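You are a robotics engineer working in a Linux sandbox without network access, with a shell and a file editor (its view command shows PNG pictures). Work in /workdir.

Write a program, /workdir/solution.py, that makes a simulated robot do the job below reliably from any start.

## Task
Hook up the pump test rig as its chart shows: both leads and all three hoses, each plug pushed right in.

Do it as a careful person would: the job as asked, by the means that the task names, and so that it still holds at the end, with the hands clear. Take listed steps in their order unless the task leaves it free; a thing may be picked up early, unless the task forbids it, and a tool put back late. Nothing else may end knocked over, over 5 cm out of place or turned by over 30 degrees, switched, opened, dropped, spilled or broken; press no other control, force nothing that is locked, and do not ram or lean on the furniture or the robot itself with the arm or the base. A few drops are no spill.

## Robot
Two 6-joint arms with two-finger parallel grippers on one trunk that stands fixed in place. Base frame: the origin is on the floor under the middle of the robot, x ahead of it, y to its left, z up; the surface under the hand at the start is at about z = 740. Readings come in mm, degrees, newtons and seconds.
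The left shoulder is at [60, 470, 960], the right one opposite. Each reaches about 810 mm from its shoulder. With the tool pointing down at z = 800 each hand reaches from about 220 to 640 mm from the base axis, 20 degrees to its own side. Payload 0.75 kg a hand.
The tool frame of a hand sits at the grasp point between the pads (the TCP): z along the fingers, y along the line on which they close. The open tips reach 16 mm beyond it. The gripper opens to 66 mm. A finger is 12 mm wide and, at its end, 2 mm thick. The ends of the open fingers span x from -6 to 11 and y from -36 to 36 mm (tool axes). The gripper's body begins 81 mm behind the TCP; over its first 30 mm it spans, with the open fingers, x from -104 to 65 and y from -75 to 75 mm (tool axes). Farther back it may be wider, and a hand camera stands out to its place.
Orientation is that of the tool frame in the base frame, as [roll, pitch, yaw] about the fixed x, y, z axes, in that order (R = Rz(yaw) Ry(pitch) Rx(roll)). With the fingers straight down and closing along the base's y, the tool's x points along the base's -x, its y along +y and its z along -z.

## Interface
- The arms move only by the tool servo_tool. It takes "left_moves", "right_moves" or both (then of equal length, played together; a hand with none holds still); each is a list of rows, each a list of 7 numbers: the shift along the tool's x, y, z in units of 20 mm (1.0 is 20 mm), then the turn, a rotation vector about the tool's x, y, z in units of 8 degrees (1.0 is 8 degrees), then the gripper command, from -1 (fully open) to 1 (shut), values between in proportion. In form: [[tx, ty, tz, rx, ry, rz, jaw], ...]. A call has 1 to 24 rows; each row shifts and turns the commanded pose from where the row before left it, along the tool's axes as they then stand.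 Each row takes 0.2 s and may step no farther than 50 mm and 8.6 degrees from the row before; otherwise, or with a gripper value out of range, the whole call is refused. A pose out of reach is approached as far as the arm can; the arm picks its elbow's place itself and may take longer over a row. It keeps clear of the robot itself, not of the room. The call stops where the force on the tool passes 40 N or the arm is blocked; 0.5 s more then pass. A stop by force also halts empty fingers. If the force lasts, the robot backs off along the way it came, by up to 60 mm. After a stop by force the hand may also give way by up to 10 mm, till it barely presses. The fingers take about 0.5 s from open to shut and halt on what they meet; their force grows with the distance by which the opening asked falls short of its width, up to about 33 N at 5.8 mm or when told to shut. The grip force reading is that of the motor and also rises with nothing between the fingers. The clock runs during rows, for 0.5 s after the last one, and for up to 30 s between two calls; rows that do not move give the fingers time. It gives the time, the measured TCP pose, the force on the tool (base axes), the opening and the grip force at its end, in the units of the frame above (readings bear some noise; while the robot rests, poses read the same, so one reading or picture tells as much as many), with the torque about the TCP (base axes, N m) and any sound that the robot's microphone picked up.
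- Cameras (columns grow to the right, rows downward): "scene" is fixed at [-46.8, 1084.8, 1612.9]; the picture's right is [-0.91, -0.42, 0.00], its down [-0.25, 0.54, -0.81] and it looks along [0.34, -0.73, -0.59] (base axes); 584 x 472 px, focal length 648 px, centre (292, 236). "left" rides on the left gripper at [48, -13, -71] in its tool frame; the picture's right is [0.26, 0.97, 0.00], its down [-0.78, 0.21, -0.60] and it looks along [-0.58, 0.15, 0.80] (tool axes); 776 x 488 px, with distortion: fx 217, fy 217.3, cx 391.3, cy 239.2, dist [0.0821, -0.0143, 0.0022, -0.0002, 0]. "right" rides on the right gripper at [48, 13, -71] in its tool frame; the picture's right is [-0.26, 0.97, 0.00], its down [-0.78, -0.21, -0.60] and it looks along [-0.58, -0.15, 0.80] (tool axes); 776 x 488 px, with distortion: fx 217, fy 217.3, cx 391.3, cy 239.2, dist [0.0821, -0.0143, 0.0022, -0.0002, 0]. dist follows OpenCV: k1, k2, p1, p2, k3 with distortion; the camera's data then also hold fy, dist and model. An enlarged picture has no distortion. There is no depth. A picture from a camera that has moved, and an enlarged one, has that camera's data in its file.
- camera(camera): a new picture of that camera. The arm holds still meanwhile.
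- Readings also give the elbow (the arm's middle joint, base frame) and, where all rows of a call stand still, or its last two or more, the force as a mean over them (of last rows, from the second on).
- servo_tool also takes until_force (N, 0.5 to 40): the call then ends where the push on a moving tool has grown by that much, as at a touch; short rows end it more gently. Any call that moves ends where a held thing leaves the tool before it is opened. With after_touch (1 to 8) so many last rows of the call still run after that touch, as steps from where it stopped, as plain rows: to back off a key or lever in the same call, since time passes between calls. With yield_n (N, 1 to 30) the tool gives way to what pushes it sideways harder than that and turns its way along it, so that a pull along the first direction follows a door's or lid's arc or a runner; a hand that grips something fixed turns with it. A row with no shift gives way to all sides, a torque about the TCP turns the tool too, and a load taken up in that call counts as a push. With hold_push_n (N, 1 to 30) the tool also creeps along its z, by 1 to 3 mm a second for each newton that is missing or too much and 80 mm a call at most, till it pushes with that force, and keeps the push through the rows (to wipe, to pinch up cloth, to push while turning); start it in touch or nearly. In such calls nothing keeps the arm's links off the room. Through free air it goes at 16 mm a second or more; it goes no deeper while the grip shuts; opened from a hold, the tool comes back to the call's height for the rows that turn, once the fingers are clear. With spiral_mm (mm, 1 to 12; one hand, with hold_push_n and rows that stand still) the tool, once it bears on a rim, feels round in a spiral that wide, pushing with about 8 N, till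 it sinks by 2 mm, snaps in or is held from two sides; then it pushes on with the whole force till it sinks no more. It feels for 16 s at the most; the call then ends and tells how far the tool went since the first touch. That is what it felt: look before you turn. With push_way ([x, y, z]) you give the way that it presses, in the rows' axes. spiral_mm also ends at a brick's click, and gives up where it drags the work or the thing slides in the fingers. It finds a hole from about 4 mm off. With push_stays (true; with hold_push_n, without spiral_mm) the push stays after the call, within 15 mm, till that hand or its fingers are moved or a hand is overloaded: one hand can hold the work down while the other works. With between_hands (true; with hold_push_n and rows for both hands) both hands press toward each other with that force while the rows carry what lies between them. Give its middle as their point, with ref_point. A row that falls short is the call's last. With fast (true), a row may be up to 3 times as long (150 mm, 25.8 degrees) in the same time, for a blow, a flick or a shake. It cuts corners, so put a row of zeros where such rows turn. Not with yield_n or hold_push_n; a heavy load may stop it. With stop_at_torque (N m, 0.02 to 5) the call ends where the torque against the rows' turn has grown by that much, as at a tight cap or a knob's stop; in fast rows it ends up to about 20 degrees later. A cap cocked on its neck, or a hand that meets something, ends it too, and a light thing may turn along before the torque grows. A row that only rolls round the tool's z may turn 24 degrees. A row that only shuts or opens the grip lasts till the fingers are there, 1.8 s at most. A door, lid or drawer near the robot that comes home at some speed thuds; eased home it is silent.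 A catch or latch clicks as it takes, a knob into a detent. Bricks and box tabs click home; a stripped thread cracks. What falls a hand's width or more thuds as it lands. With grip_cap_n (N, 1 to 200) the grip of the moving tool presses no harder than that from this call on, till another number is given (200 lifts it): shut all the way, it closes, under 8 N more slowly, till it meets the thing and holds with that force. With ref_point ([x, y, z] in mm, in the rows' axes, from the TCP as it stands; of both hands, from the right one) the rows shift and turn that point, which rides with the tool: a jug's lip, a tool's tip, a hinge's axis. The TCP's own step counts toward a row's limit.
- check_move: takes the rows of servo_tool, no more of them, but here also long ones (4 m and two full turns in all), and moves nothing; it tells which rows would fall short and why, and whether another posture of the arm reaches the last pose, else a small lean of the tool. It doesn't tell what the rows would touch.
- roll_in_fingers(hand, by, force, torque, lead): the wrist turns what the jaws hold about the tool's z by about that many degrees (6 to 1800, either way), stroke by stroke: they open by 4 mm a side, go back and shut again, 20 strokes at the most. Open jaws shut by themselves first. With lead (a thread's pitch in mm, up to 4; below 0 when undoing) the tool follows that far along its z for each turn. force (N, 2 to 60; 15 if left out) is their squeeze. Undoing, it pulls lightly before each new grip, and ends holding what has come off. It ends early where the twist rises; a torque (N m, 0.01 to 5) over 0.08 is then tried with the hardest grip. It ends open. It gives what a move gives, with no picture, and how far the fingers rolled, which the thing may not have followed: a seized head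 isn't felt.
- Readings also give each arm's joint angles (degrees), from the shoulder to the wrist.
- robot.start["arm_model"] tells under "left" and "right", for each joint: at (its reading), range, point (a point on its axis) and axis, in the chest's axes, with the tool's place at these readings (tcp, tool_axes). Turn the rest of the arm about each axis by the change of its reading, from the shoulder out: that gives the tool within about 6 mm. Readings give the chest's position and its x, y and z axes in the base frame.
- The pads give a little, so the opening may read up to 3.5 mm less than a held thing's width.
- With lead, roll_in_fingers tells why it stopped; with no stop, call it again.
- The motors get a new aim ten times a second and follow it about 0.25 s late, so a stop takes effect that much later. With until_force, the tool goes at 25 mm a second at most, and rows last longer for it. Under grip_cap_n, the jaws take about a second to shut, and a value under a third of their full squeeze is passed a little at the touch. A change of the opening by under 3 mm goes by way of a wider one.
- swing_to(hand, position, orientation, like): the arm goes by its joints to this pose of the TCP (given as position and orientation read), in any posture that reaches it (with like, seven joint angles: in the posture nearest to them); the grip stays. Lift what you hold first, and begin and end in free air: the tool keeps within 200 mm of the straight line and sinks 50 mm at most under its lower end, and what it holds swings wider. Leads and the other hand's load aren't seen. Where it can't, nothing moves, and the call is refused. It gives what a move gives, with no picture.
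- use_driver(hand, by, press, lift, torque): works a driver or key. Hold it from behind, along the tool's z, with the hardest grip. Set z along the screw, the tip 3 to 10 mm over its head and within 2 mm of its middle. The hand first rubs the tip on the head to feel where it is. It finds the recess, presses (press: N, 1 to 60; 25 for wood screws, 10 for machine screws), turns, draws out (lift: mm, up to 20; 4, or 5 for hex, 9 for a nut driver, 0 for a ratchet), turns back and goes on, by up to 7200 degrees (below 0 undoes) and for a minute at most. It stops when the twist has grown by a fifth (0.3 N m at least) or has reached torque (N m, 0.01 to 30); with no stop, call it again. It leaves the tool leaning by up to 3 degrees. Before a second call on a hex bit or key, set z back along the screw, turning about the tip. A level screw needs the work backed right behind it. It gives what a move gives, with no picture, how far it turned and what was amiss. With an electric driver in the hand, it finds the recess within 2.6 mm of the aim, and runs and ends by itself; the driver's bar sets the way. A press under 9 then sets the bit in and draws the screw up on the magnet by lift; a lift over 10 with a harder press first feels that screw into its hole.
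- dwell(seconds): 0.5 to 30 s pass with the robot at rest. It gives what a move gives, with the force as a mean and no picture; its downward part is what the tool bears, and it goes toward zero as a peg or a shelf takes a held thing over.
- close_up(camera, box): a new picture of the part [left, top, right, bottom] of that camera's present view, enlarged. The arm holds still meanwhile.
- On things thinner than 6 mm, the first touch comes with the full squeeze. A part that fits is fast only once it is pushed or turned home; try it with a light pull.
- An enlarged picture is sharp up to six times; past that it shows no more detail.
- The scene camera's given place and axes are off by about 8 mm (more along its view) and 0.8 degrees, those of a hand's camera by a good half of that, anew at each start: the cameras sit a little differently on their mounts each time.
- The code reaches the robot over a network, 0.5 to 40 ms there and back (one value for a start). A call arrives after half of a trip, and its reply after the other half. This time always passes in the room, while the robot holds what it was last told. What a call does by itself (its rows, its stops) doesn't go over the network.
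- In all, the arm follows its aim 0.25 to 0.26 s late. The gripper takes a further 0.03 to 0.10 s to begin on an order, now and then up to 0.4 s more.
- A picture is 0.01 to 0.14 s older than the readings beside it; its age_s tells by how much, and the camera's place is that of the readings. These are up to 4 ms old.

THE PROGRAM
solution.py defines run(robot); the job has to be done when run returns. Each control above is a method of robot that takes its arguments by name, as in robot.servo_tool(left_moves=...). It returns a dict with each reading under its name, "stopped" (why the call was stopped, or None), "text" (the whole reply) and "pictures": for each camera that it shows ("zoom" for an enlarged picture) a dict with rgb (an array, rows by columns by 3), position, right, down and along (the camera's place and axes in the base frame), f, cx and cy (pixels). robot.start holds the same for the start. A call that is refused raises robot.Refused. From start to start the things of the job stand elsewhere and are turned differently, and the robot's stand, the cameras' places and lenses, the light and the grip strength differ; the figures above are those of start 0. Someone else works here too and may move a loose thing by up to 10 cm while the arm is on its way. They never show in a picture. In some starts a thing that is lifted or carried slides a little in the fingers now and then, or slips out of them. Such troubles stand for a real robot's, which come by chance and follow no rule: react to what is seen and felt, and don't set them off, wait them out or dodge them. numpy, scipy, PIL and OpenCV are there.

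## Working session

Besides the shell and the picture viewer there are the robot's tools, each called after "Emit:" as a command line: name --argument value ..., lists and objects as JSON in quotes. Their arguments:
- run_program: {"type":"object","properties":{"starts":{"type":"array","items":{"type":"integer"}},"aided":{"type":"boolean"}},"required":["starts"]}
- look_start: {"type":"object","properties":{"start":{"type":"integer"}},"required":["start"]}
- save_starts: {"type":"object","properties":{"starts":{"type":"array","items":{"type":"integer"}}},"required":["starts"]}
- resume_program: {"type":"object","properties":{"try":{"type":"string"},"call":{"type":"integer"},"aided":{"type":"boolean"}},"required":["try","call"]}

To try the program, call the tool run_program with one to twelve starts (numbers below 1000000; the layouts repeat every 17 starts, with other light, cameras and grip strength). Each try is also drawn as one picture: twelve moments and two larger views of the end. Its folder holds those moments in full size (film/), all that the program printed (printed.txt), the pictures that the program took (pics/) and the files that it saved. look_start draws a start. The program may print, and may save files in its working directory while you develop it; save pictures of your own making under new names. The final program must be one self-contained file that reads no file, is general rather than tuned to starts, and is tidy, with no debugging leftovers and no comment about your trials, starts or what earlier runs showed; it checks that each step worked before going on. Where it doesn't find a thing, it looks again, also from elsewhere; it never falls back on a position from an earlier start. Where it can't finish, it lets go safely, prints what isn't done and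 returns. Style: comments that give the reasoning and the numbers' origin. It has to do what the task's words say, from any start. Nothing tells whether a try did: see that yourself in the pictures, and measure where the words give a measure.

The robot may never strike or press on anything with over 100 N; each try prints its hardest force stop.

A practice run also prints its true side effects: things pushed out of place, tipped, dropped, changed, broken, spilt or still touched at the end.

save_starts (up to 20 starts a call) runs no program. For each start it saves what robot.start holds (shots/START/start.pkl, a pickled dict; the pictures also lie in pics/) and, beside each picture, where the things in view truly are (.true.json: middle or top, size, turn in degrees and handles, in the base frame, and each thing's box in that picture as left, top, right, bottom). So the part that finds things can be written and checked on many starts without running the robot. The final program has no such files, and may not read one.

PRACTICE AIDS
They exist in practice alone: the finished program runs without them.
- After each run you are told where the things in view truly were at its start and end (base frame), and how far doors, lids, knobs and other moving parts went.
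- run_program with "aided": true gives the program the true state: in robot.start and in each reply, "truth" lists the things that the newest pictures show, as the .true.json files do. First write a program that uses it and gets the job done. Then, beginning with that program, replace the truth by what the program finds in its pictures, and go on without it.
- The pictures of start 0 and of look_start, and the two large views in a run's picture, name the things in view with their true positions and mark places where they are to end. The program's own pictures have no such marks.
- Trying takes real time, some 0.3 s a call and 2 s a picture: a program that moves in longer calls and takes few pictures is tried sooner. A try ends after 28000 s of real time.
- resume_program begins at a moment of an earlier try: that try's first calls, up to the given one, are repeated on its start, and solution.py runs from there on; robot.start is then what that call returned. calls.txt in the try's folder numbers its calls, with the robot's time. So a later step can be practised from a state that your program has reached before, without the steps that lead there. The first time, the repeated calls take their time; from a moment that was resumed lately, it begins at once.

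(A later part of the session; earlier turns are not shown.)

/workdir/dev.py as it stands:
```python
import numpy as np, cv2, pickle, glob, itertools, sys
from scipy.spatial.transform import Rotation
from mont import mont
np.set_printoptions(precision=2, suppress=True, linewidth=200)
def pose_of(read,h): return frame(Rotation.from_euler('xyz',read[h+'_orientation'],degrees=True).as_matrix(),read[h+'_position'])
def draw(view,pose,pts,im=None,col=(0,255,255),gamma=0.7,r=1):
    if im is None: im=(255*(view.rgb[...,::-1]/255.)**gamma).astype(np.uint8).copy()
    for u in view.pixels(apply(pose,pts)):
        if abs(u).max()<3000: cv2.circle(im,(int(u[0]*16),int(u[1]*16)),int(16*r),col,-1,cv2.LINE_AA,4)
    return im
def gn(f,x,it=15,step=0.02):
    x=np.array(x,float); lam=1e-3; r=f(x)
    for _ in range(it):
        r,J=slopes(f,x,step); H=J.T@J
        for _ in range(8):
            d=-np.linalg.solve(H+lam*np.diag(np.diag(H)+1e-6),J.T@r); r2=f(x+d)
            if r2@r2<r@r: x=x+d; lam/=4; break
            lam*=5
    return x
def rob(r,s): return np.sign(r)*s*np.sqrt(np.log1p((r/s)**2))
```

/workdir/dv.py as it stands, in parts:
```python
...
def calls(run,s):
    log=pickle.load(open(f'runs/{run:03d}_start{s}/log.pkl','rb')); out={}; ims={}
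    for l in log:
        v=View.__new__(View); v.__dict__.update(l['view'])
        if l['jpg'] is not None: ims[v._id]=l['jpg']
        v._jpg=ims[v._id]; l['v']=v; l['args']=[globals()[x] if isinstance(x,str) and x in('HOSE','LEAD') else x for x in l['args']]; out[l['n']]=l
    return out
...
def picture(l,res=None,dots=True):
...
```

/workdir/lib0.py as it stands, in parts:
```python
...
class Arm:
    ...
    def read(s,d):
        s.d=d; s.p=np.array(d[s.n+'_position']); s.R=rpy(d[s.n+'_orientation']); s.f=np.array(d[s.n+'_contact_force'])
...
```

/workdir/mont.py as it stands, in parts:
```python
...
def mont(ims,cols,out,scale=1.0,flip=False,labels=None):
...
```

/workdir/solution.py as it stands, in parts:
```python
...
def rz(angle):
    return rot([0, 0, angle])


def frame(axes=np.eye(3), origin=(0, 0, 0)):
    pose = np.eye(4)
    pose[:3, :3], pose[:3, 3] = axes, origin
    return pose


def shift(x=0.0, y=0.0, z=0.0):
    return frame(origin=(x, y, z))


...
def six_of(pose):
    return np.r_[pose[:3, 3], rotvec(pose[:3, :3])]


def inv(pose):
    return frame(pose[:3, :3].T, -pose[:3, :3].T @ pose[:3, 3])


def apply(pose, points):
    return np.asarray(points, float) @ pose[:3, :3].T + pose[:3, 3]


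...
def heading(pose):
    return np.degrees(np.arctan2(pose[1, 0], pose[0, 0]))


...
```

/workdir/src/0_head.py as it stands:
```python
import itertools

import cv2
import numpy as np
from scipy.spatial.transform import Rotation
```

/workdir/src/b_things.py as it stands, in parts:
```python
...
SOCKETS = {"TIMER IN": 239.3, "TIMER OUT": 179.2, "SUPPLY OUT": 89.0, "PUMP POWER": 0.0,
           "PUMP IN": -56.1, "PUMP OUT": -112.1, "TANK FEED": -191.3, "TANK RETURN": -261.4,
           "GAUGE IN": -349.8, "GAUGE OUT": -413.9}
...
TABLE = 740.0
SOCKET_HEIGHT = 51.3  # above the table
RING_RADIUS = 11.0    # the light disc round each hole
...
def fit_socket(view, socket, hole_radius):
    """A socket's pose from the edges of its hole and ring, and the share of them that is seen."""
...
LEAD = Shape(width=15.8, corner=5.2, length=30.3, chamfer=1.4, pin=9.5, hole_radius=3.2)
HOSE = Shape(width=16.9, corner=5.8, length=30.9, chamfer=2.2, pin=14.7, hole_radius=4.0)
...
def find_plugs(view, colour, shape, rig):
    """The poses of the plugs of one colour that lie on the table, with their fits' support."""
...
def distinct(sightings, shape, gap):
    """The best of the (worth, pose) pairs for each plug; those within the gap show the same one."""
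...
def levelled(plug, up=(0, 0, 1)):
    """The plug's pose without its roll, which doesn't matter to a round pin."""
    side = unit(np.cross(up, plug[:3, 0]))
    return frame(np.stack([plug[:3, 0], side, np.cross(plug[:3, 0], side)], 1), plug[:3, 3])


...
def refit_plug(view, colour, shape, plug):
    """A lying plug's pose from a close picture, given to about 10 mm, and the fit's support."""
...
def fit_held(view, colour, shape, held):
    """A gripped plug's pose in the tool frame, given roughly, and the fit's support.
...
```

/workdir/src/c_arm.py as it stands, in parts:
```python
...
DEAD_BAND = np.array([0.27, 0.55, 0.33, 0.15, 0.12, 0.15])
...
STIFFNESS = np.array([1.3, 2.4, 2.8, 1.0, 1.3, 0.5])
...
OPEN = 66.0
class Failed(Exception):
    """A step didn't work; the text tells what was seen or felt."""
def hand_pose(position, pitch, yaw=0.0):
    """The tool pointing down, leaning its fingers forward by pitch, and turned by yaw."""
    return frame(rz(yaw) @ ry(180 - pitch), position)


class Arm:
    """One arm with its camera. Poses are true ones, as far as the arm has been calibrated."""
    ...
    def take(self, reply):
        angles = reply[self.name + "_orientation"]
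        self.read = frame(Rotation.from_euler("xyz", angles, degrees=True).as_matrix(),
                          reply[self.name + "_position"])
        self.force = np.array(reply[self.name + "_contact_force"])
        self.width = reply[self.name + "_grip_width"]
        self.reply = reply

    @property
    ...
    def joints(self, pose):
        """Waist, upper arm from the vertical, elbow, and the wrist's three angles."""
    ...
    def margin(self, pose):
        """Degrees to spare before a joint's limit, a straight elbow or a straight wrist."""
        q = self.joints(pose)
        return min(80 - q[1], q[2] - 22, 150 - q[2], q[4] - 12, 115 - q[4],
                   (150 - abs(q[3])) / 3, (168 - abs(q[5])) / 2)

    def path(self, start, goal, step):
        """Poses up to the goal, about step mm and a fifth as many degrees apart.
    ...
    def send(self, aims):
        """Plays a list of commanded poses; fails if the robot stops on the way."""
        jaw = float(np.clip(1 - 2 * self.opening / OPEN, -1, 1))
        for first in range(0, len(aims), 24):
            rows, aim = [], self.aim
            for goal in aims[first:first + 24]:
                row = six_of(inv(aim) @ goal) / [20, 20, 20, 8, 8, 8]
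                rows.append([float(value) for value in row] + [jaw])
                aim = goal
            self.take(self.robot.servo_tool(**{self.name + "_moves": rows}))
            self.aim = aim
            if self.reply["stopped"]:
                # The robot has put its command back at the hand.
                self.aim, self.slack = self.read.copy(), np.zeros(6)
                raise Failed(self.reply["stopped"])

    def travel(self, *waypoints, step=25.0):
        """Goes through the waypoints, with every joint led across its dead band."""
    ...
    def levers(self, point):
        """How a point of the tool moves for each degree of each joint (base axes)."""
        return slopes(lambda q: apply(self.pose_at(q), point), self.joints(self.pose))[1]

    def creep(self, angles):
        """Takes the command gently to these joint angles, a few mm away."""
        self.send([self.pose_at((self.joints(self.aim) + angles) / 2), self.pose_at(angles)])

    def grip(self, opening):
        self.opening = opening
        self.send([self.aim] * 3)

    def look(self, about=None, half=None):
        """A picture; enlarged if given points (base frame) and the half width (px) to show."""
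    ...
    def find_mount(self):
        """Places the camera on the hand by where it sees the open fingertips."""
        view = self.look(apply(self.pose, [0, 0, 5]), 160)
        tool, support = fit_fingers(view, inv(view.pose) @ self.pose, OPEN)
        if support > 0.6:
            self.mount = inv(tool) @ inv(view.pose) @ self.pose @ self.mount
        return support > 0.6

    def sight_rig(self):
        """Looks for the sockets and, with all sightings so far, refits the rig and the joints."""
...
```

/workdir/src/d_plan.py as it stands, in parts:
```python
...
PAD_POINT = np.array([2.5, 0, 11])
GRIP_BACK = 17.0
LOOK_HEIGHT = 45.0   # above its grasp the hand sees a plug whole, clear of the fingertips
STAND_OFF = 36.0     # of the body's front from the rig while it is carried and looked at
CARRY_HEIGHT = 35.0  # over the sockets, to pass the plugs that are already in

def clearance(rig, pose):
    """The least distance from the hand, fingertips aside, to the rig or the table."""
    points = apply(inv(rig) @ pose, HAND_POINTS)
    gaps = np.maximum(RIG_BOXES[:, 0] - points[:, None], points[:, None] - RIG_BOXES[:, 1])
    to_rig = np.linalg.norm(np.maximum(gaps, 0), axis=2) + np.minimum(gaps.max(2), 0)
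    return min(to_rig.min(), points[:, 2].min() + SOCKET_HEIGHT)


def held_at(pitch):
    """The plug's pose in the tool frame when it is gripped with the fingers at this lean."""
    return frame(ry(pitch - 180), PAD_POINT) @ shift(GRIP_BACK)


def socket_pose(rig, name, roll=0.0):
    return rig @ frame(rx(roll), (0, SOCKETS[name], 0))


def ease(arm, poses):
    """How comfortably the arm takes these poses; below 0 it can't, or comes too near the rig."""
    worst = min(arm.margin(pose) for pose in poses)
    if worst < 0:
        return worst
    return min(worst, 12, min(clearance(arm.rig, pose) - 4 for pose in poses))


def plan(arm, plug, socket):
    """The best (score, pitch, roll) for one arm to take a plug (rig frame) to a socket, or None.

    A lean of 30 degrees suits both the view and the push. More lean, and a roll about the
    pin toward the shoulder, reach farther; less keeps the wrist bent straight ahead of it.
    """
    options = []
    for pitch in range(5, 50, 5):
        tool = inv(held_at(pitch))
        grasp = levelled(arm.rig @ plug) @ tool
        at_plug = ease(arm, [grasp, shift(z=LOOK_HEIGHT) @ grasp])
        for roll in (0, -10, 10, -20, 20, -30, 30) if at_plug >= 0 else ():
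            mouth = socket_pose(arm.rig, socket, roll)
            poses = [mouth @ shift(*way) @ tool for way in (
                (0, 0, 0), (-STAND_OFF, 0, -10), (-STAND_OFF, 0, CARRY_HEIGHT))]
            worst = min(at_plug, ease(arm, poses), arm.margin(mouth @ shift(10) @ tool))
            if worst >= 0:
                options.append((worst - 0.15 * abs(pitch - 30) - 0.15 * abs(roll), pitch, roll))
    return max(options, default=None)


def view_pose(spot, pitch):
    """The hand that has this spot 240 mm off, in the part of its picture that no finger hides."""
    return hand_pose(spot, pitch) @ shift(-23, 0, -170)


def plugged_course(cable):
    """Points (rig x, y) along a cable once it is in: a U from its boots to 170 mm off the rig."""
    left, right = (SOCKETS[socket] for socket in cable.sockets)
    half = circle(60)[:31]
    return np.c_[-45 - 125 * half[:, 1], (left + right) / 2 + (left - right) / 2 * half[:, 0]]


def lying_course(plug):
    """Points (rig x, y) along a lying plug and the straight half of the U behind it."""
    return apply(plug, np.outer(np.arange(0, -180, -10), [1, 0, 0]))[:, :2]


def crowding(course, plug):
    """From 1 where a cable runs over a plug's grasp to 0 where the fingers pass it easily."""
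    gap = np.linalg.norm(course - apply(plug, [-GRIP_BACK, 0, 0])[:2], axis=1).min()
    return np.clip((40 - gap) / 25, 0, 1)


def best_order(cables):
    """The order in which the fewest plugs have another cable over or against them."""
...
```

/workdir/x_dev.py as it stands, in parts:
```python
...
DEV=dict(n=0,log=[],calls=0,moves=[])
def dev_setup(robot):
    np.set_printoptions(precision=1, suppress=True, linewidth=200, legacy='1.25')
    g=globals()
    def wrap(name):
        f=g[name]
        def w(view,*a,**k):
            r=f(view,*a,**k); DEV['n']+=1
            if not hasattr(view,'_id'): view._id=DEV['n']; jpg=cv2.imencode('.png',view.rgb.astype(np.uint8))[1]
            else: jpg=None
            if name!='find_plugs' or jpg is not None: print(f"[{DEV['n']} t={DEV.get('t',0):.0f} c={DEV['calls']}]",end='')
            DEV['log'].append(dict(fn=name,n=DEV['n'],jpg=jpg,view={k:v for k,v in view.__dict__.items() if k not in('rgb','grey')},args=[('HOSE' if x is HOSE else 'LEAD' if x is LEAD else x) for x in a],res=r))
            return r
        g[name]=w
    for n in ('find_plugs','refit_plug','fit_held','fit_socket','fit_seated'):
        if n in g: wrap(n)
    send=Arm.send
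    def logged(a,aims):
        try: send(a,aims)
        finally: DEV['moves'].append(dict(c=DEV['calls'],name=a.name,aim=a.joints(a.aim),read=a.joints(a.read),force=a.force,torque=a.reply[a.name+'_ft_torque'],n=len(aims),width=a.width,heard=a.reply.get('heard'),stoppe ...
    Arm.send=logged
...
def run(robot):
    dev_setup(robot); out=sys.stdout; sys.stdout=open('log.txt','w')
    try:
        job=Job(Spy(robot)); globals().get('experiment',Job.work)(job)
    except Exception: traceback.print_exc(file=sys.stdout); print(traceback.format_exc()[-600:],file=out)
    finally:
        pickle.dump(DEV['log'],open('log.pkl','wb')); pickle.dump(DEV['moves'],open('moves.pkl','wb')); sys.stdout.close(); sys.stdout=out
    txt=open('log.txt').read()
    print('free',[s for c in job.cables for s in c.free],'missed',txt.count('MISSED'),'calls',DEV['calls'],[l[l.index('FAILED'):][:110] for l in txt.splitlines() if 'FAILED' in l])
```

```bash
cd /workdir && cat > build.sh <<'E'
#!/bin/bash
# usage: build.sh [extra files]; without extras the trace lines are left out
cd /workdir
if [ $# = 0 ]; then cat src/[0a-z]_*.py | grep -v "^ *trace(" > solution.py; else cat src/[0a-z]_*.py "$@" > solution.py; fi
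python3 -m py_compile solution.py
E
python3 - <<'E'
p='/workdir/src/d_plan.py'; s=open(p).read()
s=s[:s.index('def plan(arm')]+'''def grasp_ease(arm, plug):
    """For each of the pitches, how comfortably an arm looks at and grips a plug (rig frame)."""
    grasps = [levelled(arm.rig @ plug) @ inv(held_at(pitch)) for pitch in PITCHES]
    return np.array([ease(arm, [grasp, shift(z=LOOK_HEIGHT) @ grasp]) for grasp in grasps])


def socket_ease(arm, socket):
    """For each pitch (rows) and roll (columns), how comfortably an arm plugs into a socket."""
    def at(mouth, tool):
        poses = [mouth @ shift(*way) @ tool
                 for way in ((0, 0, 0), (-STAND_OFF, 0, -10), (-STAND_OFF, 0, CARRY_HEIGHT))]
        return min(ease(arm, poses), arm.margin(mouth @ shift(10) @ tool))

    return np.array([[at(socket_pose(arm.rig, socket, roll), inv(held_at(pitch)))
                      for roll in ROLLS] for pitch in PITCHES])


Way = collections.namedtuple("Way", "score arm pitch roll spot")


def plan(arms, plug, socket, courses):
    """The best way to take a plug (rig frame) to a socket; its score is -inf if there is none.

    A lean of 30 degrees suits both the view and the push. More lean, and a roll about the
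    pin toward the shoulder, reach farther; less keeps the wrist bent straight ahead of it.
    Where no arm reaches both well, the way leads to a spot on the table, clear of the cables'
    courses, from which one does.
    """
    def best(arm, eases, spot=None):
        scores = np.where(eases >= 0, eases - 0.15 * (abs(PITCHES[:, None] - 30) + abs(ROLLS)),
                          -np.inf)
        row, column = np.unravel_index(scores.argmax(), scores.shape)
        return Way(scores[row, column], arm, PITCHES[row], ROLLS[column], spot)

    def direct(start):
        return max((best(arm, np.minimum(grasp_ease(arm, start)[:, None], at_socket[arm]))
                    for arm in arms), key=lambda way: way.score)

    at_socket = {arm: socket_ease(arm, socket) for arm in arms}
    at_plug = {arm: grasp_ease(arm, plug) for arm in arms}
    ways = [direct(plug)]
    if ways[0].score < 0:
        for x, aside, yaw in itertools.product((-90, -130, -170), range(-150, 151, 30),
                                               (-20, 0, 20)):
            y = np.clip(SOCKETS[socket] + aside, -400, 230)  # the table's clear part
            spot = frame(rz(yaw), (x, y, 8 - SOCKET_HEIGHT))
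            cost = 3 + abs(aside) / 50 + 6 * sum(crowding(course, spot) for course in courses)
            onward = direct(spot).score
            for arm in arms:
                way = best(arm, np.minimum(at_plug[arm], grasp_ease(arm, spot))[:, None], spot)
                ways.append(way._replace(score=min(way.score, onward) - cost))
    return max(ways, key=lambda way: way.score)


'''+s[s.index('def view_pose'):]
s=s.replace('''

def clearance(rig''','''PITCHES = np.arange(5, 50, 5)  # the fingers' lean toward the rig, from straight down
ROLLS = np.arange(-30, 31, 10)  # the hand's turn about the pin


def clearance(rig''')
open(p,'w').write(s)
p='/workdir/src/0_head.py'; s=open(p).read()
open(p,'w').write(s.replace('import itertools','import collections\nimport itertools'))
p='/workdir/src/c_arm.py'; s=open(p).read()
s=s.replace('''            self.take(self.robot.servo_tool(**{self.name + "_moves": rows}))
            self.aim = aim
''','''            try:
                self.take(self.robot.servo_tool(**{self.name + "_moves": rows}))
            except self.robot.Refused as why:
                raise Failed(f"a move was refused: {why}") from why
            self.aim = aim
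''')
open(p,'w').write(s)
p='/workdir/src/b_things.py'; s=open(p).read()
s+='''

def fit_seated(view, colour, shape, mouth):
    """How far a plug stands out of a socket (mm), or None if none of this colour is in it."""
    plug, support = refit_plug(view, colour, shape, mouth)
    if support < 0.5 or plug[:3, 0] @ mouth[:3, 0] < np.cos(np.radians(15)):
        return None
    return 0.0
'''
open(p,'w').write(s)
E
cat > src/e_job.py <<'E'

# ------------------------------------------------------------------------------ one plug

def grip_plug(arm, cable, plug, pitch):
    """From above a plug, looks at it closely and grips it; returns its pose in the tool frame."""
    shape = cable.shape
    guess = plug
    plug, support = refit_plug(arm.look(apply(plug, shape.middle), 85), cable.colour, shape, plug)
    trace(' refit', round(support, 2), six_of(inv(levelled(guess)) @ plug), round(plug[2, 3], 1))
    if support < 0.5:
        cable.duds.append(inv(arm.rig) @ guess)
        raise Failed("the plug doesn't show where it was seen")
    grasp = plug @ inv(held_at(pitch))
    arm.grip(shape.width + PLAY)
    arm.travel(shift(z=22) @ grasp, step=10)
    for _ in range(3):
        arm.travel(grasp, step=8)
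        off = apply(inv(plug) @ arm.pose, PAD_POINT) + [GRIP_BACK, 0, 0]
        trace(' off', off, arm.force)
        if np.abs(off).max() < 3:
            arm.grip(0)
            trace(' grip', arm.width)
            return held_at(pitch) @ shift(-off[0], 0, -off[2])
    raise Failed("the fingers don't get down beside the plug")


def check_grip(arm, shape):
    # The pads give about 1 mm; a plug gripped by its corners is 2 mm wider, with a cable more.
    if not shape.width - 3 < arm.width < shape.width + 2:
        raise Failed(f"the fingers hold {arm.width:.1f} mm, which isn't one plug")


def line_up(arm, cable, held, mouth):
    """Shows plug and socket to the camera together; returns their poses as it sees them.

    Seen from one place, the two share the error of the hand's reading, so it cancels.
    """
    shape = cable.shape
    for _ in range(3):
        # Held a little low and toward the camera's side, the plug leaves the ring in view.
        eye = apply(inv(held), arm.mount[:3, 3])
        drop = RING_RADIUS + shape.width / 2 + STAND_OFF * (eye[2] - shape.width / 2) / eye[0]
        arm.travel(mouth @ shift(-STAND_OFF, 0.4 * eye[1], -max(0, drop)) @ inv(held), step=15)
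        check_grip(arm, shape)
        before = held
        held, support = fit_held(arm.look(apply(arm.pose @ held, [-20, 0, 0]), 90),
                                 cable.colour, shape, held)
        trace(' held', round(support, 2), six_of(inv(before) @ held), arm.width)
        if support < 0.45:
            raise Failed("the plug doesn't show clearly between the fingers")
        if ease(arm, [mouth @ inv(held)]) < -3 or apply(inv(held), PAD_POINT)[0] > -10:
            raise Failed("the plug has slid too far in the fingers")
        if np.abs(six_of(inv(before) @ held)).max() < 4:
            break
    seen, support = fit_socket(arm.look(mouth[:3, 3], 65), mouth, shape.hole_radius)
    trace(' socket', round(support, 2), six_of(inv(mouth) @ seen)[:3])
    if support < 0.35:
        raise Failed("the socket doesn't show")
    return held, seen


class Insertion:
    """Feeds a held plug's pin into a socket. Depths are those of the pin's tip, in mm."""

    def __init__(self, arm, shape, held, mouth):
        self.arm, self.mouth, self.pin = arm, mouth, held @ shift(shape.pin)
        # A joint that reverses first crosses its dead band, up to 17 mm at the hand. So the pin
        # comes in on a line along which the waist, too, keeps turning one way.
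        waist = np.sin(np.radians(arm.joints(mouth @ inv(self.pin))[0]))
        self.slant = -np.copysign(max(0, 0.4 - abs(waist)), waist)

    def hand_at(self, depth):
        return (shift(y=self.slant * min(0, depth + 2)) @ self.mouth @ shift(depth)
                @ inv(self.pin))

    def joints_at(self, depth):
        return self.arm.joints(self.hand_at(depth))

    @property
    def depth(self):
        return (inv(self.mouth) @ self.arm.pose @ self.pin)[0, 3]

    @property
    def error(self):
        """The way from the pin's tip to its line."""
        return ((self.hand_at(self.depth) - self.arm.pose) @ self.pin)[:3, 3]

    def approach(self):
        """Steers the pin into the mouth, which takes it from about 2 mm off; says if it is there."""
        arm = self.arm
        senses = np.sign(self.joints_at(-2) - self.joints_at(-20))[:3]
        arm.travel(self.hand_at(-24), self.hand_at(-11), step=4)
        for _ in range(14):
            trace('    a', np.r_[self.depth, -self.error[1:]], arm.force)
            depth, miss = self.depth, np.linalg.norm(self.error)
            if depth > 0 or (depth > -1.5 and miss > 2):
                break
            # The farther off the line for the way that is left, the shorter the step.
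            ahead = np.clip(2 - 0.4 * depth - 1.2 * miss, 0.5, 2)
            step = self.joints_at(depth + ahead) - self.joints_at(depth)
            steer = 0.7 * np.linalg.solve(arm.levers(self.pin[:3, 3])[:, :3], self.error)
            step[:3] = senses * np.maximum(senses * (step[:3] + steer), 0)
            arm.creep(arm.joints(arm.aim) + step)
        arm.slack[:3] = senses * DEAD_BAND[:3]
        return np.linalg.norm(self.error) < 2

    def push(self):
        """Pushes till the plug snaps in, and once more; says whether it snapped.

        A command that simply lay deeper would press sideways nearly as hard as forward, and jam
        the plug. So all but 2 mm of its lead is turned into a pure force along the pin.
        """
        arm = self.arm
        lead = arm.joints(arm.aim) - self.joints_at(self.depth)
        per_newton = np.degrees(self.mouth[:3, 0] @ arm.levers(self.pin[:3, 3])) / 1000 / STIFFNESS
        goal, snapped = self.depth, False
        for _ in range(20):
            goal = max(goal, self.depth) + 2
            force = 1.5 * (goal - self.depth - 2)
            # The latch takes about 13 N. A pin that stalls in the first 3 mm is on the rim.
            if force > (10 if self.depth < 3 else 25):
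                break
            arm.creep(self.joints_at(self.depth + 2) + lead + force * per_newton)
            trace(f'    p {force:.0f}', np.r_[self.depth, -self.error[1:]], arm.force, arm.heard)
            if snapped:
                break
            snapped = "snap" in arm.heard
        arm.creep(self.joints_at(self.depth - 1) + lead)  # so the hand won't spring when it opens
        return snapped


def plug_in(arm, cable, held, mouth):
    """Puts a held plug home; after a miss it draws back and looks again."""
    for _ in range(4):
        held, seen = line_up(arm, cable, held, mouth)
        insertion = Insertion(arm, cable.shape, held, seen)
        if any(insertion.approach() for _ in range(3)) and insertion.push():
            return
        trace(' MISSED')
        arm.travel(insertion.hand_at(-8), step=5)
    raise Failed("the plug doesn't snap in")


def carry(arm, goal):
    """Takes the hand off the rig, over the plugs that are in, and to its goal."""
    back = shift(x=min(0, -STAND_OFF - GRIP_BACK - apply(inv(arm.rig), arm.pose[:3, 3])[0]))
    first = (back if arm.pose[2, 3] > TABLE + 35 else shift(z=25)) @ arm.pose
    height = arm.rig[2, 3] + CARRY_HEIGHT + PAD_POINT[2]
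    arm.travel(first, *(shift(z=height - pose[2, 3]) @ pose for pose in (first, goal)), goal,
               step=18)


def let_go(arm, shape):
    """Opens just enough to leave the plug without touching its neighbours, and draws off."""
    arm.grip(shape.width + PLAY)
    arm.travel(arm.pose @ shift(z=-35), step=12)
    arm.grip(OPEN)


# ------------------------------------------------------------------------------------ job

class Cable:
    """A lead or a hose, with the sockets that the chart gives it, the left one first."""

    def __init__(self, colour, shape, *sockets):
        self.colour, self.shape, self.sockets = colour, shape, sockets
        self.seated = set()  # the sockets that have their plug
        self.plugs = []      # where its loose plugs were last seen (rig frame), left to right
        self.duds = []       # sightings that a closer look didn't bear out
        self.failures = 0

    @property
    def free(self):
        return [socket for socket in self.sockets if socket not in self.seated]

    def courses(self):
        """Roughly where it runs now."""
        if not self.free:
            return [plugged_course(self)]
        ends = self.plugs + [socket_pose(np.eye(4), socket) for socket in self.seated]
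        return [straight_course(end) for end in ends]

    def next_plug(self):
        """The plug to take next and its socket; left goes to left, so the U isn't twisted."""
        def cost(pair):
            plug, socket = pair
            course = straight_course(socket_pose(np.eye(4), socket))
            return (abs(plug[1, 3] - SOCKETS[socket]) / 150
                    + sum(crowding(course, other) for other in self.plugs if other is not plug))

        pairs = sorted(zip(itertools.cycle(self.plugs), self.free), key=cost)
        return pairs[self.failures % len(pairs)]


# Places on the table (rig frame) to look at, the likeliest row first; each view spans 200 mm.
SPOTS = np.array([(x, y) for x in (-125, -60, -240) for y in (200, 30, -140, -310)]
                 + [(-125, -450)], float)


class Job:
    def __init__(self, robot):
        self.arms = [Arm(robot, "right"), Arm(robot, "left")]
        self.active = None
        self.cables = [Cable("red", LEAD, "TIMER IN", "SUPPLY OUT"),
                       Cable("black", LEAD, "TIMER OUT", "PUMP POWER"),
                       Cable("blue", HOSE, "PUMP IN", "TANK FEED"),
                       Cable("yellow", HOSE, "PUMP OUT", "GAUGE IN"),
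                       Cable("green", HOSE, "TANK RETURN", "GAUGE OUT")]

    def go(self, arm, goal):
        """Takes an empty hand up, across as low as the rig allows, and down to its goal."""
        if self.active not in (None, arm):
            self.park(self.active)
        self.active = arm
        for height in np.arange(TABLE + 130, 1000, 25):
            start, end = (shift(z=max(0, height - pose[2, 3])) @ pose for pose in (arm.pose, goal))
            if arm.rig is None or all(clearance(arm.rig, pose) > 15
                                      for pose in arm.path(start, end, 25)):
                break
        arm.travel(start, end, goal)

    def park(self, arm):
        """Takes an arm back to its own side, out of the other's way."""
        self.go(arm, hand_pose([250, 440 * arm.side, 1010], 15))
        self.active = None

    def bring_camera(self, spot, pitches):
        """Shows a spot (rig frame) to a hand's camera and returns that arm, or None."""
        options = [(rank + 1.5 * (arm is not self.active), arm,
                    view_pose(apply(arm.rig, spot), pitch))
                   for arm in self.arms for rank, pitch in enumerate(pitches)]
        for _, arm, pose in sorted(options, key=lambda option: option[0]):
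            if ease(arm, [pose]) > 5:
                self.go(arm, pose)
                return arm
        return None

    def survey(self, arm):
        """Finds the rig with one arm, and by that the errors of its camera and its joints."""
        side = arm.side
        for y, pitch in ((150, 50), (300, 35), (50, 60)):
            self.go(arm, hand_pose([420, side * y, 1050], pitch))
            if arm.find_mount():
                break
        good = 0
        for x, y, pitch, yaw in ((400, 40, 45, 0), (410, 260, 35, -20), (380, 150, 55, 0),
                                 (360, 0, 35, 0), (380, 330, 45, -30), (330, 120, 30, -10)):
            self.go(arm, hand_pose([x, side * y, 950], pitch, side * yaw))
            good += arm.sight_rig() >= 5
            if good == 2:
                break
        if arm.rig is None:
            raise Failed("the rig's sockets were not found")
        # Two more looks from close by, at the two ends of this arm's part of the rig.
        x, y = arm.rig[:2, 3]
        far_end, pitch = (200, 15) if side > 0 else (-380, 30)
        for pose in (hand_pose([x - 90, y + far_end, 860], pitch),
                     hand_pose([x - 90, side * 30, 850], 45)):
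            self.go(arm, pose)
            arm.sight_rig()
        trace(arm.name, six_of(arm.rig), arm.offsets, [len(s[1]) for s in arm.sightings])

    def search(self, cables, spots):
        """Looks over the table, spot by spot, till it has the loose plugs of these cables."""
        found = {cable: [] for cable in cables}
        for x, y in spots:
            arm = self.bring_camera([x, y, 8 - SOCKET_HEIGHT], (0, 10, 20, 30))
            if arm is None:
                continue
            view = arm.look()
            for cable in cables:
                for support, plug in find_plugs(view, cable.colour, cable.shape, arm.rig):
                    # Of two equally clear sightings, the nearer one is the more exact.
                    worth = support - np.linalg.norm((plug - view.pose)[:3, 3]) / 2000
                    plug = inv(arm.rig) @ plug
                    worth -= 0.15 * sum(np.linalg.norm((plug - dud)[:3, 3]) < 15
                                        for dud in cable.duds)
                    found[cable].append((worth, plug))
                found[cable] = distinct(found[cable], cable.shape, 22)[:len(cable.free)]
            if all(sum(worth > 0.6 for worth, _ in found[cable]) == len(cable.free)
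                   for cable in cables):
                break
        for cable in cables:
            cable.plugs = sorted((plug for _, plug in found[cable]), key=lambda plug: -plug[1, 3])
            trace(cable.colour, [(round(w, 2), p[:3, 3].round(), round(heading(p))) for w, p in found[cable]])

    def move(self, cable, plug, socket):
        """Takes a plug (rig frame) to its socket, or else to where the other arm can."""
        courses = [course for other in self.cables if other is not cable
                   for course in other.courses()]
        way = plan(self.arms, plug, socket, courses)
        trace('==', cable.colour, socket, round(way.score, 1), way.arm.name, way.pitch, way.roll, '' if way.spot is None else ('RELAY', six_of(way.spot)))
        if way.score == -np.inf:
            raise Failed("no arm reaches the plug")
        arm, tool = way.arm, inv(held_at(way.pitch))
        self.go(arm, shift(z=LOOK_HEIGHT) @ levelled(arm.rig @ plug) @ tool)
        try:
            held = grip_plug(arm, cable, arm.rig @ plug, way.pitch)
            check_grip(arm, cable.shape)
            grasp = arm.pose
            cable.plugs = [other for other in cable.plugs if other is not plug]
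            if way.spot is not None:
                cable.plugs.append(way.spot)
                carry(arm, shift(z=3) @ arm.rig @ way.spot @ tool)
                return
            try:
                mouth = socket_pose(arm.rig, socket, way.roll)
                carry(arm, shift(z=CARRY_HEIGHT) @ mouth @ shift(-STAND_OFF) @ inv(held))
                plug_in(arm, cable, held, mouth)
                cable.seated.add(socket)
            except Failed:
                cable.plugs.append(plug)
                if arm.width > 3:  # still held, so it is laid back rather than dropped
                    carry(arm, shift(z=2) @ grasp)
                raise
        finally:
            let_go(arm, cable.shape)

    def connect(self, cable):
        """Plugs in both ends of a cable; after two failures it leaves the rest for later."""
        allowed = cable.failures + 2
        for _ in range(6):
            if not cable.free or cable.failures == allowed:
                break
            try:
                # A plug is looked for afresh each time: its cable or someone may have moved it.
                near = np.mean([plug[:2, 3] - [15, 0] for plug in cable.plugs]
                               or [[-120, SOCKETS[cable.free[0]]]], 0)
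                self.search([cable], [near] + sorted(SPOTS, key=lambda at: np.hypot(*(at - near))))
                if not cable.plugs:
                    raise Failed("no loose plug was found")
                self.move(cable, *cable.next_plug())
            except Failed as why:
                print(f"FAILED {cable.colour}: {why}")
                cable.failures += 1

    def inspect(self, cable, socket):
        """Looks whether a plug is still right in, since later cables may have tugged at it."""
        for pitches in ((30, 40, 20), (45, 55, 15)):
            arm = self.bring_camera([-15, SOCKETS[socket], 0], pitches)
            if arm is not None:
                mouth = socket_pose(arm.rig, socket)
                gap = fit_seated(arm.look(apply(mouth, [-15, 0, 0]), 65), cable.colour,
                                 cable.shape, mouth)
                trace('inspect', socket, gap)
                if gap is not None:
                    return
        print(f"FAILED {socket}: its plug is out")
        cable.seated.remove(socket)

    def work(self):
        for arm in self.arms:
            self.park(arm)
        for arm in self.arms:
            self.survey(arm)
        self.search(self.cables, SPOTS[:4])
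        for _ in range(4):
            for cable in best_order([cable for cable in self.cables if cable.free]):
                self.connect(cable)
            if not any(cable.free for cable in self.cables):
                owners = {socket: cable for cable in self.cables for socket in cable.sockets}
                for socket in SOCKETS:
                    self.inspect(owners[socket], socket)
            if not any(cable.free for cable in self.cables):
                break
        self.park(self.active)
E
python3 - <<'E'
p='/workdir/src/d_plan.py'; s=open(p).read()
s=s.replace('lying_course','straight_course').replace("GRIP_BACK = 17.0\n","GRIP_BACK = 17.0\nPLAY = 13.0          # how much wider than a plug the fingers open to pass it\n")
open(p,'w').write(s)
p='/workdir/src/c_arm.py'; s=open(p).read()
s=s.replace('''        self.reply = reply
''','''        self.heard = reply.get("heard") or ""
        self.reply = reply
''')
open(p,'w').write(s)
p='/workdir/x_dev.py'; s=open(p).read()
s=s.replace("def dev_setup","trace=print\ndef dev_setup").replace("'missed',txt.count('MISSED')","'missed',txt.count('MISSED'),'relay',txt.count('RELAY'),'stops',txt.count('STOPPED'),'heard',[l.split(None,2)[2] for l in txt.splitlines() if l.startswith('HEARD')]").replace("[l[l.index('FAILED'):][:110]","[l[l.index('FAILED')+7:][:70]")
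open(p,'w').write(s)
E
echo "trace=lambda *a: None" >> dev.py; ./build.sh x_dev.py
```

```text
(no output)
```

Emit:
run_program --starts '[1,7,12]' --aided true

```text
start 1: the program ran to its end; ended at 624 s after 434 calls; force stops 0; side effects: none; picture: runs/015_start1/film.png
truly, at the start (base frame, mm): red lead middle [358.0, 455.0, 743.0]; red power plug middle [482.0, 451.0, 748.0], turned -108.0 degrees; red power plug middle [460.0, 384.0, 748.0], turned -108.0 degrees; black lead middle [353.0, 198.0, 743.0]; black power plug middle [434.0, 292.0, 748.0], turned -57.0 degrees; black power plug middle [472.0, 233.0, 748.0], turned -57.0 degrees; blue hose middle [397.0, 92.0, 744.0]; blue hose plug middle [508.0, 151.0, 748.0], turned -78.0 degrees; blue hose plug middle [522.0, 83.0, 748.0], turned -78.0 degrees; yellow hose middle [314.0, -34.0, 744.0]; yellow hose plug middle [439.0, -32.0, 748.0], turned -105.0 degrees; yellow hose plug middle [420.0, -100.0, 748.0], turned -105.0 degrees; green hose middle [333.0, -191.0, 744.0]; green hose plug middle [455.0, -163.0, 748.0], turned -93.0 degrees; green hose plug middle [451.0, -233.0, 748.0], turned -93.0 degrees; cell pack middle [370.0, -355.0, 748.0], turned 0.0 degrees
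truly, at the end (base frame, mm): red lead middle [448.0, 343.0, 767.0]; red power plug middle [560.0, 418.0, 792.0], turned -90.0 degrees; red power plug middle [560.0, 268.0, 792.0], turned -89.0 degrees; black lead middle [451.0, 269.0, 766.0]; black power plug middle [560.0, 358.0, 792.0], turned -89.0 degrees; black power plug middle [560.0, 179.0, 792.0], turned -90.0 degrees; blue hose middle [447.0, 56.0, 766.0]; blue hose plug middle [562.0, 123.0, 792.0], turned -90.0 degrees; blue hose plug middle [562.0, -12.0, 792.0], turned -91.0 degrees; yellow hose middle [458.0, -51.0, 772.0]; yellow hose plug middle [562.0, 67.0, 792.0], turned -90.0 degrees; yellow hose plug middle [562.0, -170.0, 792.0], turned -90.0 degrees; green hose middle [450.0, -176.0, 795.0]; green hose plug middle [560.0, -82.0, 792.0], turned -91.0 degrees; green hose plug middle [562.0, -234.0, 792.0], turned -90.0 degrees; brown spares box right front ear middle [330.0, -521.0, 741.0], turned to -0.0 degrees (shut 90.0, open 0.0)
truly, parts that move: brown spares box right front ear turns from 90 (shut) to 0 (open) degrees: -0 at the start, -0 to -0 on the way, -0 at the end
free [] missed 0 relay 1 stops 0 heard [] calls 434 ["yellow: the fingers don't get down beside the plug", "yellow: the socket doesn't show"]

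start 7: the program ran to its end; ended at 566 s after 393 calls; force stops 0; side effects: none; picture: runs/015_start7/film.png
truly, at the start (base frame, mm): red lead middle [390.0, 431.0, 743.0]; red power plug middle [513.0, 422.0, 748.0], turned -110.0 degrees; red power plug middle [489.0, 357.0, 748.0], turned -110.0 degrees; black lead middle [369.0, 283.0, 743.0]; black power plug middle [486.0, 243.0, 748.0], turned -125.0 degrees; black power plug middle [445.0, 186.0, 748.0], turned -125.0 degrees; blue hose middle [371.0, 46.0, 744.0]; blue hose plug middle [483.0, 103.0, 748.0], turned -79.0 degrees; blue hose plug middle [496.0, 35.0, 748.0], turned -78.0 degrees; yellow hose middle [284.0, -10.0, 746.0]; yellow hose plug middle [403.0, 33.0, 749.0], turned -88.0 degrees; yellow hose plug middle [406.0, -43.0, 748.0], turned -87.0 degrees; green hose middle [286.0, -176.0, 744.0]; green hose plug middle [406.0, -140.0, 748.0], turned -89.0 degrees; green hose plug middle [407.0, -210.0, 748.0], turned -89.0 degrees; cell pack middle [370.0, -355.0, 748.0], turned 0.0 degrees
truly, at the end (base frame, mm): red lead middle [447.0, 346.0, 766.0]; red power plug middle [560.0, 418.0, 792.0], turned -90.0 degrees; red power plug middle [559.0, 268.0, 791.0], turned -90.0 degrees; black lead middle [450.0, 267.0, 767.0]; black power plug middle [560.0, 358.0, 792.0], turned -90.0 degrees; black power plug middle [560.0, 179.0, 792.0], turned -90.0 degrees; blue hose middle [447.0, 56.0, 767.0]; blue hose plug middle [562.0, 123.0, 792.0], turned -90.0 degrees; blue hose plug middle [562.0, -12.0, 792.0], turned -90.0 degrees; yellow hose middle [457.0, -52.0, 772.0]; yellow hose plug middle [562.0, 67.0, 792.0], turned -90.0 degrees; yellow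 hose plug middle [562.0, -170.0, 792.0], turned -90.0 degrees; green hose middle [448.0, -159.0, 766.0]; green hose plug middle [562.0, -82.0, 792.0], turned -90.0 degrees; green hose plug middle [562.0, -234.0, 792.0], turned -90.0 degrees; brown spares box right front ear middle [330.0, -521.0, 741.0], turned to -0.0 degrees (shut 90.0, open 0.0)
truly, parts that move: brown spares box right front ear turns from 90 (shut) to 0 (open) degrees: -0 at the start, -0 to -0 on the way, -0 at the end; brown spares box inner wall turns from 90 (shut) to 0 (open) degrees: -0 at the start, -0 to -0 on the way, -0 at the end
free [] missed 0 relay 0 stops 0 heard [] calls 393 []

start 12: the program ran to its end; ended at 581 s after 414 calls; force stops 0; side effects: none; picture: runs/015_start12/film.png
truly, at the start (base frame, mm): red lead middle [275.0, 225.0, 744.0]; red power plug middle [395.0, 257.0, 748.0], turned -93.0 degrees; red power plug middle [393.0, 187.0, 748.0], turned -92.0 degrees; black lead middle [355.0, 258.0, 743.0]; black power plug middle [479.0, 263.0, 748.0], turned -104.0 degrees; black power plug middle [462.0, 195.0, 748.0], turned -104.0 degrees; blue hose middle [296.0, 39.0, 744.0]; blue hose plug middle [414.0, 82.0, 748.0], turned -86.0 degrees; blue hose plug middle [418.0, 12.0, 748.0], turned -86.0 degrees; yellow hose middle [351.0, -164.0, 745.0]; yellow hose plug middle [461.0, -105.0, 748.0], turned -78.0 degrees; yellow hose plug middle [476.0, -174.0, 748.0], turned -78.0 degrees; green hose middle [350.0, -242.0, 745.0]; green hose plug middle [470.0, -275.0, 748.0], turned -121.0 degrees; green hose plug middle [434.0, -335.0, 748.0], turned -121.0 degrees; cell pack middle [320.0, -405.0, 748.0], turned 0.0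 degrees
truly, at the end (base frame, mm): red lead middle [398.0, 288.0, 766.0]; red power plug middle [510.0, 368.0, 792.0], turned -90.0 degrees; red power plug middle [510.0, 218.0, 792.0], turned -90.0 degrees; black lead middle [400.0, 219.0, 767.0]; black power plug middle [510.0, 308.0, 792.0], turned -90.0 degrees; black power plug middle [510.0, 129.0, 792.0], turned -90.0 degrees; blue hose middle [397.0, 6.0, 766.0]; blue hose plug middle [512.0, 73.0, 792.0], turned -90.0 degrees; blue hose plug middle [512.0, -62.0, 792.0], turned -90.0 degrees; yellow hose middle [408.0, -101.0, 772.0]; yellow hose plug middle [512.0, 17.0, 792.0], turned -90.0 degrees; yellow hose plug middle [512.0, -220.0, 792.0], turned -90.0 degrees; green hose middle [398.0, -210.0, 765.0]; green hose plug middle [511.0, -132.0, 791.0], turned -89.0 degrees; green hose plug middle [512.0, -284.0, 792.0], turned -90.0 degrees; cell pack middle [320.0, -405.0, 748.0], turned 0.0 degrees
free [] missed 0 relay 0 stops 0 heard [] calls 409 ['black: a move was refused: row 2 steps farther than a row can; nothing', 'red: a move was refused: row 11 steps farther than a row can; nothing ', 'red: a move was refused: row 11 steps farther than a row can; nothing ', 'yellow: a move was refused: row 10 steps farther than a row can; nothi', 'yellow: a move was refused: row 10 steps farther than a row can; nothi']
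```

```bash
cd /workdir && grep -v "^    [ap] " runs/015_start1/log.txt | awk '/== (green|yellow)/{p=1} /== (red|black|blue)/{p=0} p' | cut -c1-170; grep -B6 -A1 FAILED runs/015_start12/log.txt | grep -v "^    [ap] " | cut -c1-170;  grep -n "fit_seated" x_dev.py | head -1; python3 - <<'E'
exec(open('dv.py').read())
C=calls(15,1); ns=[n for n in C if C[n]['fn']=='fit_seated']
mont([picture(C[n-1]) for n in ns]+[picture(C[n]) for n in C if C[n]['fn']=='fit_socket' and C[n]['res'][1]<.45],4,'tmp/m.png',.55,flip=True,labels=ns+[0]*3)
E
```

```text
== green GAUGE OUT 8.7 right 40 0 
[48 t=348 c=241] refit 1.0 [-0.3  1.3 -0.1  0.   1.4 -0. ] 746.0
 off [0.  0.4 0.8] [-2.2 -1.6  2.5]
 grip 15.8
[49 t=359 c=248] held 0.8 [-1.  -0.1  1.4  0.  -0.3  0.1] 15.8
[50 t=359 c=249] socket 0.96 [ 0.7 -1.  -0.1]
[51 t=387 c=275]green [(0.88, array([-105., -329.,  -44.]), 21)]
== green TANK RETURN 5.9 right 25 0 
[52 t=391 c=277] refit 1.0 [ 1.6  0.2  0.9 -0.   0.4 -0.1] 747.4
 off [-0.5  0.3 -0.1] [-1.9 -2.4  1.6]
 grip 17.0
[53 t=402 c=284] held 0.8 [-0.7 -0.1  1.2 -0.   0.4  0.1] 17.0
[54 t=402 c=285] socket 0.53 [ 1.2 -0.3  0.9]
[55 t=428 c=310]yellow [(0.87, array([-123., -215.,  -44.]), -15), (0.7, array([-141., -283.,  -44.]), -15)]
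== yellow GAUGE IN 9.3 right 40 0 
[56 t=432 c=312] refit 0.91 [-0.8  1.1  0.2  0.   1.8 -0.3] 746.7
 off [ 3.4 -0.   5.3] [-4.1 -3.9  7.8]
 off [3.2 0.5 4.9] [-2.5 -2.3 12.2]
 off [2.9 0.6 4.8] [-3.3 -2.4 15.6]
FAILED yellow: the fingers don't get down beside the plug
[57 t=446 c=322]yellow [(0.87, array([-141., -279.,  -44.]), -12), (0.87, array([-123., -215.,  -44.]), -15)]
== yellow PUMP OUT 11.2 left 35 0 
[58 t=457 c=326] refit 1.0 [-0.3  0.  -0.7 -0.   1.6  0.1] 747.9
 off [1.3 0.5 0.1] [-2.5  5.1  1.5]
 grip 16.1
[59 t=468 c=333] held 0.86 [-0.5 -0.   1.1  0.  -0.8  0.1] 16.1
[60 t=468 c=334] socket 0.96 [1.2 0.9 0. ]
[61 t=502 c=360]yellow [(0.63, array([-142., -286.,  -43.]), -46)]
== yellow GAUGE IN 9.0 right 40 0 
[62 t=507 c=362] refit 0.93 [ 2.4  0.3 -0.7 -0.   1.4  1. ] 746.0
 off [1.2 1.7 7.2] [-4.2 -6.6 10.9]
 off [1.9 1.8 3.9] [-0.3 -1.4 11.2]
 off [2.4 2.1 2.6] [ 1.9 -0.7 11.2]
 grip 15.8
[63 t=520 c=371] held 0.8 [-0.4  0.2  2.5 -0.   0.3  1. ] 15.7
[64 t=520 c=372] socket 0.3 [0.7 0.3 0.5]
FAILED yellow: the socket doesn't show
[65 t=533 c=378]yellow [(0.87, array([-138., -288.,  -44.]), -47)]
== yellow GAUGE IN 8.4 right 40 0 
[66 t=538 c=380] refit 1.0 [-1.3  0.1  0.2  0.   2.6 -0.3] 746.7
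 off [-0.5  0.3  0.4] [-3.  -4.7  1.8]
 grip 15.6
[67 t=550 c=387] held 0.86 [ 0.5 -0.2  1.5 -0.  -1.2 -0.5] 15.6
[68 t=550 c=388] socket 0.84 [0.9 0.  0.4]
[69 t=583 c=414][70 t=583 c=414]inspect TIMER IN 0.0
[71 t=586 c=416][72 t=586 c=416]inspect TIMER OUT 0.0
[73 t=589 c=418][74 t=589 c=418]inspect SUPPLY OUT 0.0
[75 t=592 c=420][76 t=592 c=420]inspect PUMP POWER 0.0
[77 t=595 c=422][78 t=595 c=422]inspect PUMP IN 0.0
[79 t=598 c=424][80 t=598 c=424]inspect PUMP OUT 0.0
[81 t=601 c=426][82 t=601 c=426]inspect TANK FEED 0.0
[83 t=612 c=429][84 t=612 c=429]inspect TANK RETURN 0.0
[85 t=616 c=431][86 t=616 c=431]inspect GAUGE IN 0.0
[87 t=618 c=433][88 t=618 c=433]inspect GAUGE OUT 0.0
black [(0.87, array([-47.,  63., -45.]), -14), (0.85, array([-31., 131., -44.]), -15)]
blue [(0.86, array([ -93., -116.,  -45.]), 4), (0.86, array([-98., -46., -44.]), 4)]
yellow [(0.87, array([ -35., -300.,  -45.]), 12), (0.87, array([ -50., -230.,  -44.]), 13)]
green [(0.86, array([ -43., -412.,  -44.]), -32), (0.84, array([ -80., -473.,  -45.]), -32)]
[21 t=81 c=35]black [(0.88, array([-48.,  63., -45.]), -14), (0.88, array([-31., 131., -45.]), -15)]
== black TIMER OUT -0.7 left 40 0 
FAILED black: a move was refused: row 2 steps farther than a row can; nothing moved
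[22 t=89 c=37]black [(0.88, array([-48.,  63., -45.]), -14), (0.87, array([-31., 131., -44.]), -14)]
--
FAILED red: a move was refused: row 11 steps farther than a row can; nothing moved
FAILED red: a move was refused: row 11 steps farther than a row can; nothing moved
[30 t=176 c=103]blue [(0.85, array([-98., -46., -45.]), 3), (0.84, array([ -94., -116.,  -44.]), 4)]
--
FAILED yellow: a move was refused: row 10 steps farther than a row can; nothing moved
FAILED yellow: a move was refused: row 10 steps farther than a row can; nothing moved
[42 t=308 c=210]green [(0.88, array([ -81., -474.,  -44.]), -32), (0.88, array([ -43., -416.,  -43.]), -30)]
17:    for n in ('find_plugs','refit_plug','fit_held','fit_socket','fit_seated'):Traceback (most recent call last):
  File "<stdin>", line 1, in <module>
  File "<string>", line 3, in <module>
  File "src/d_plan.py", line 80, in <module>
    Way = collections.namedtuple("Way", "score arm pitch roll spot")
          ^^^^^^^^^^^
NameError: name 'collections' is not defined. Did you forget to import 'collections'?
```

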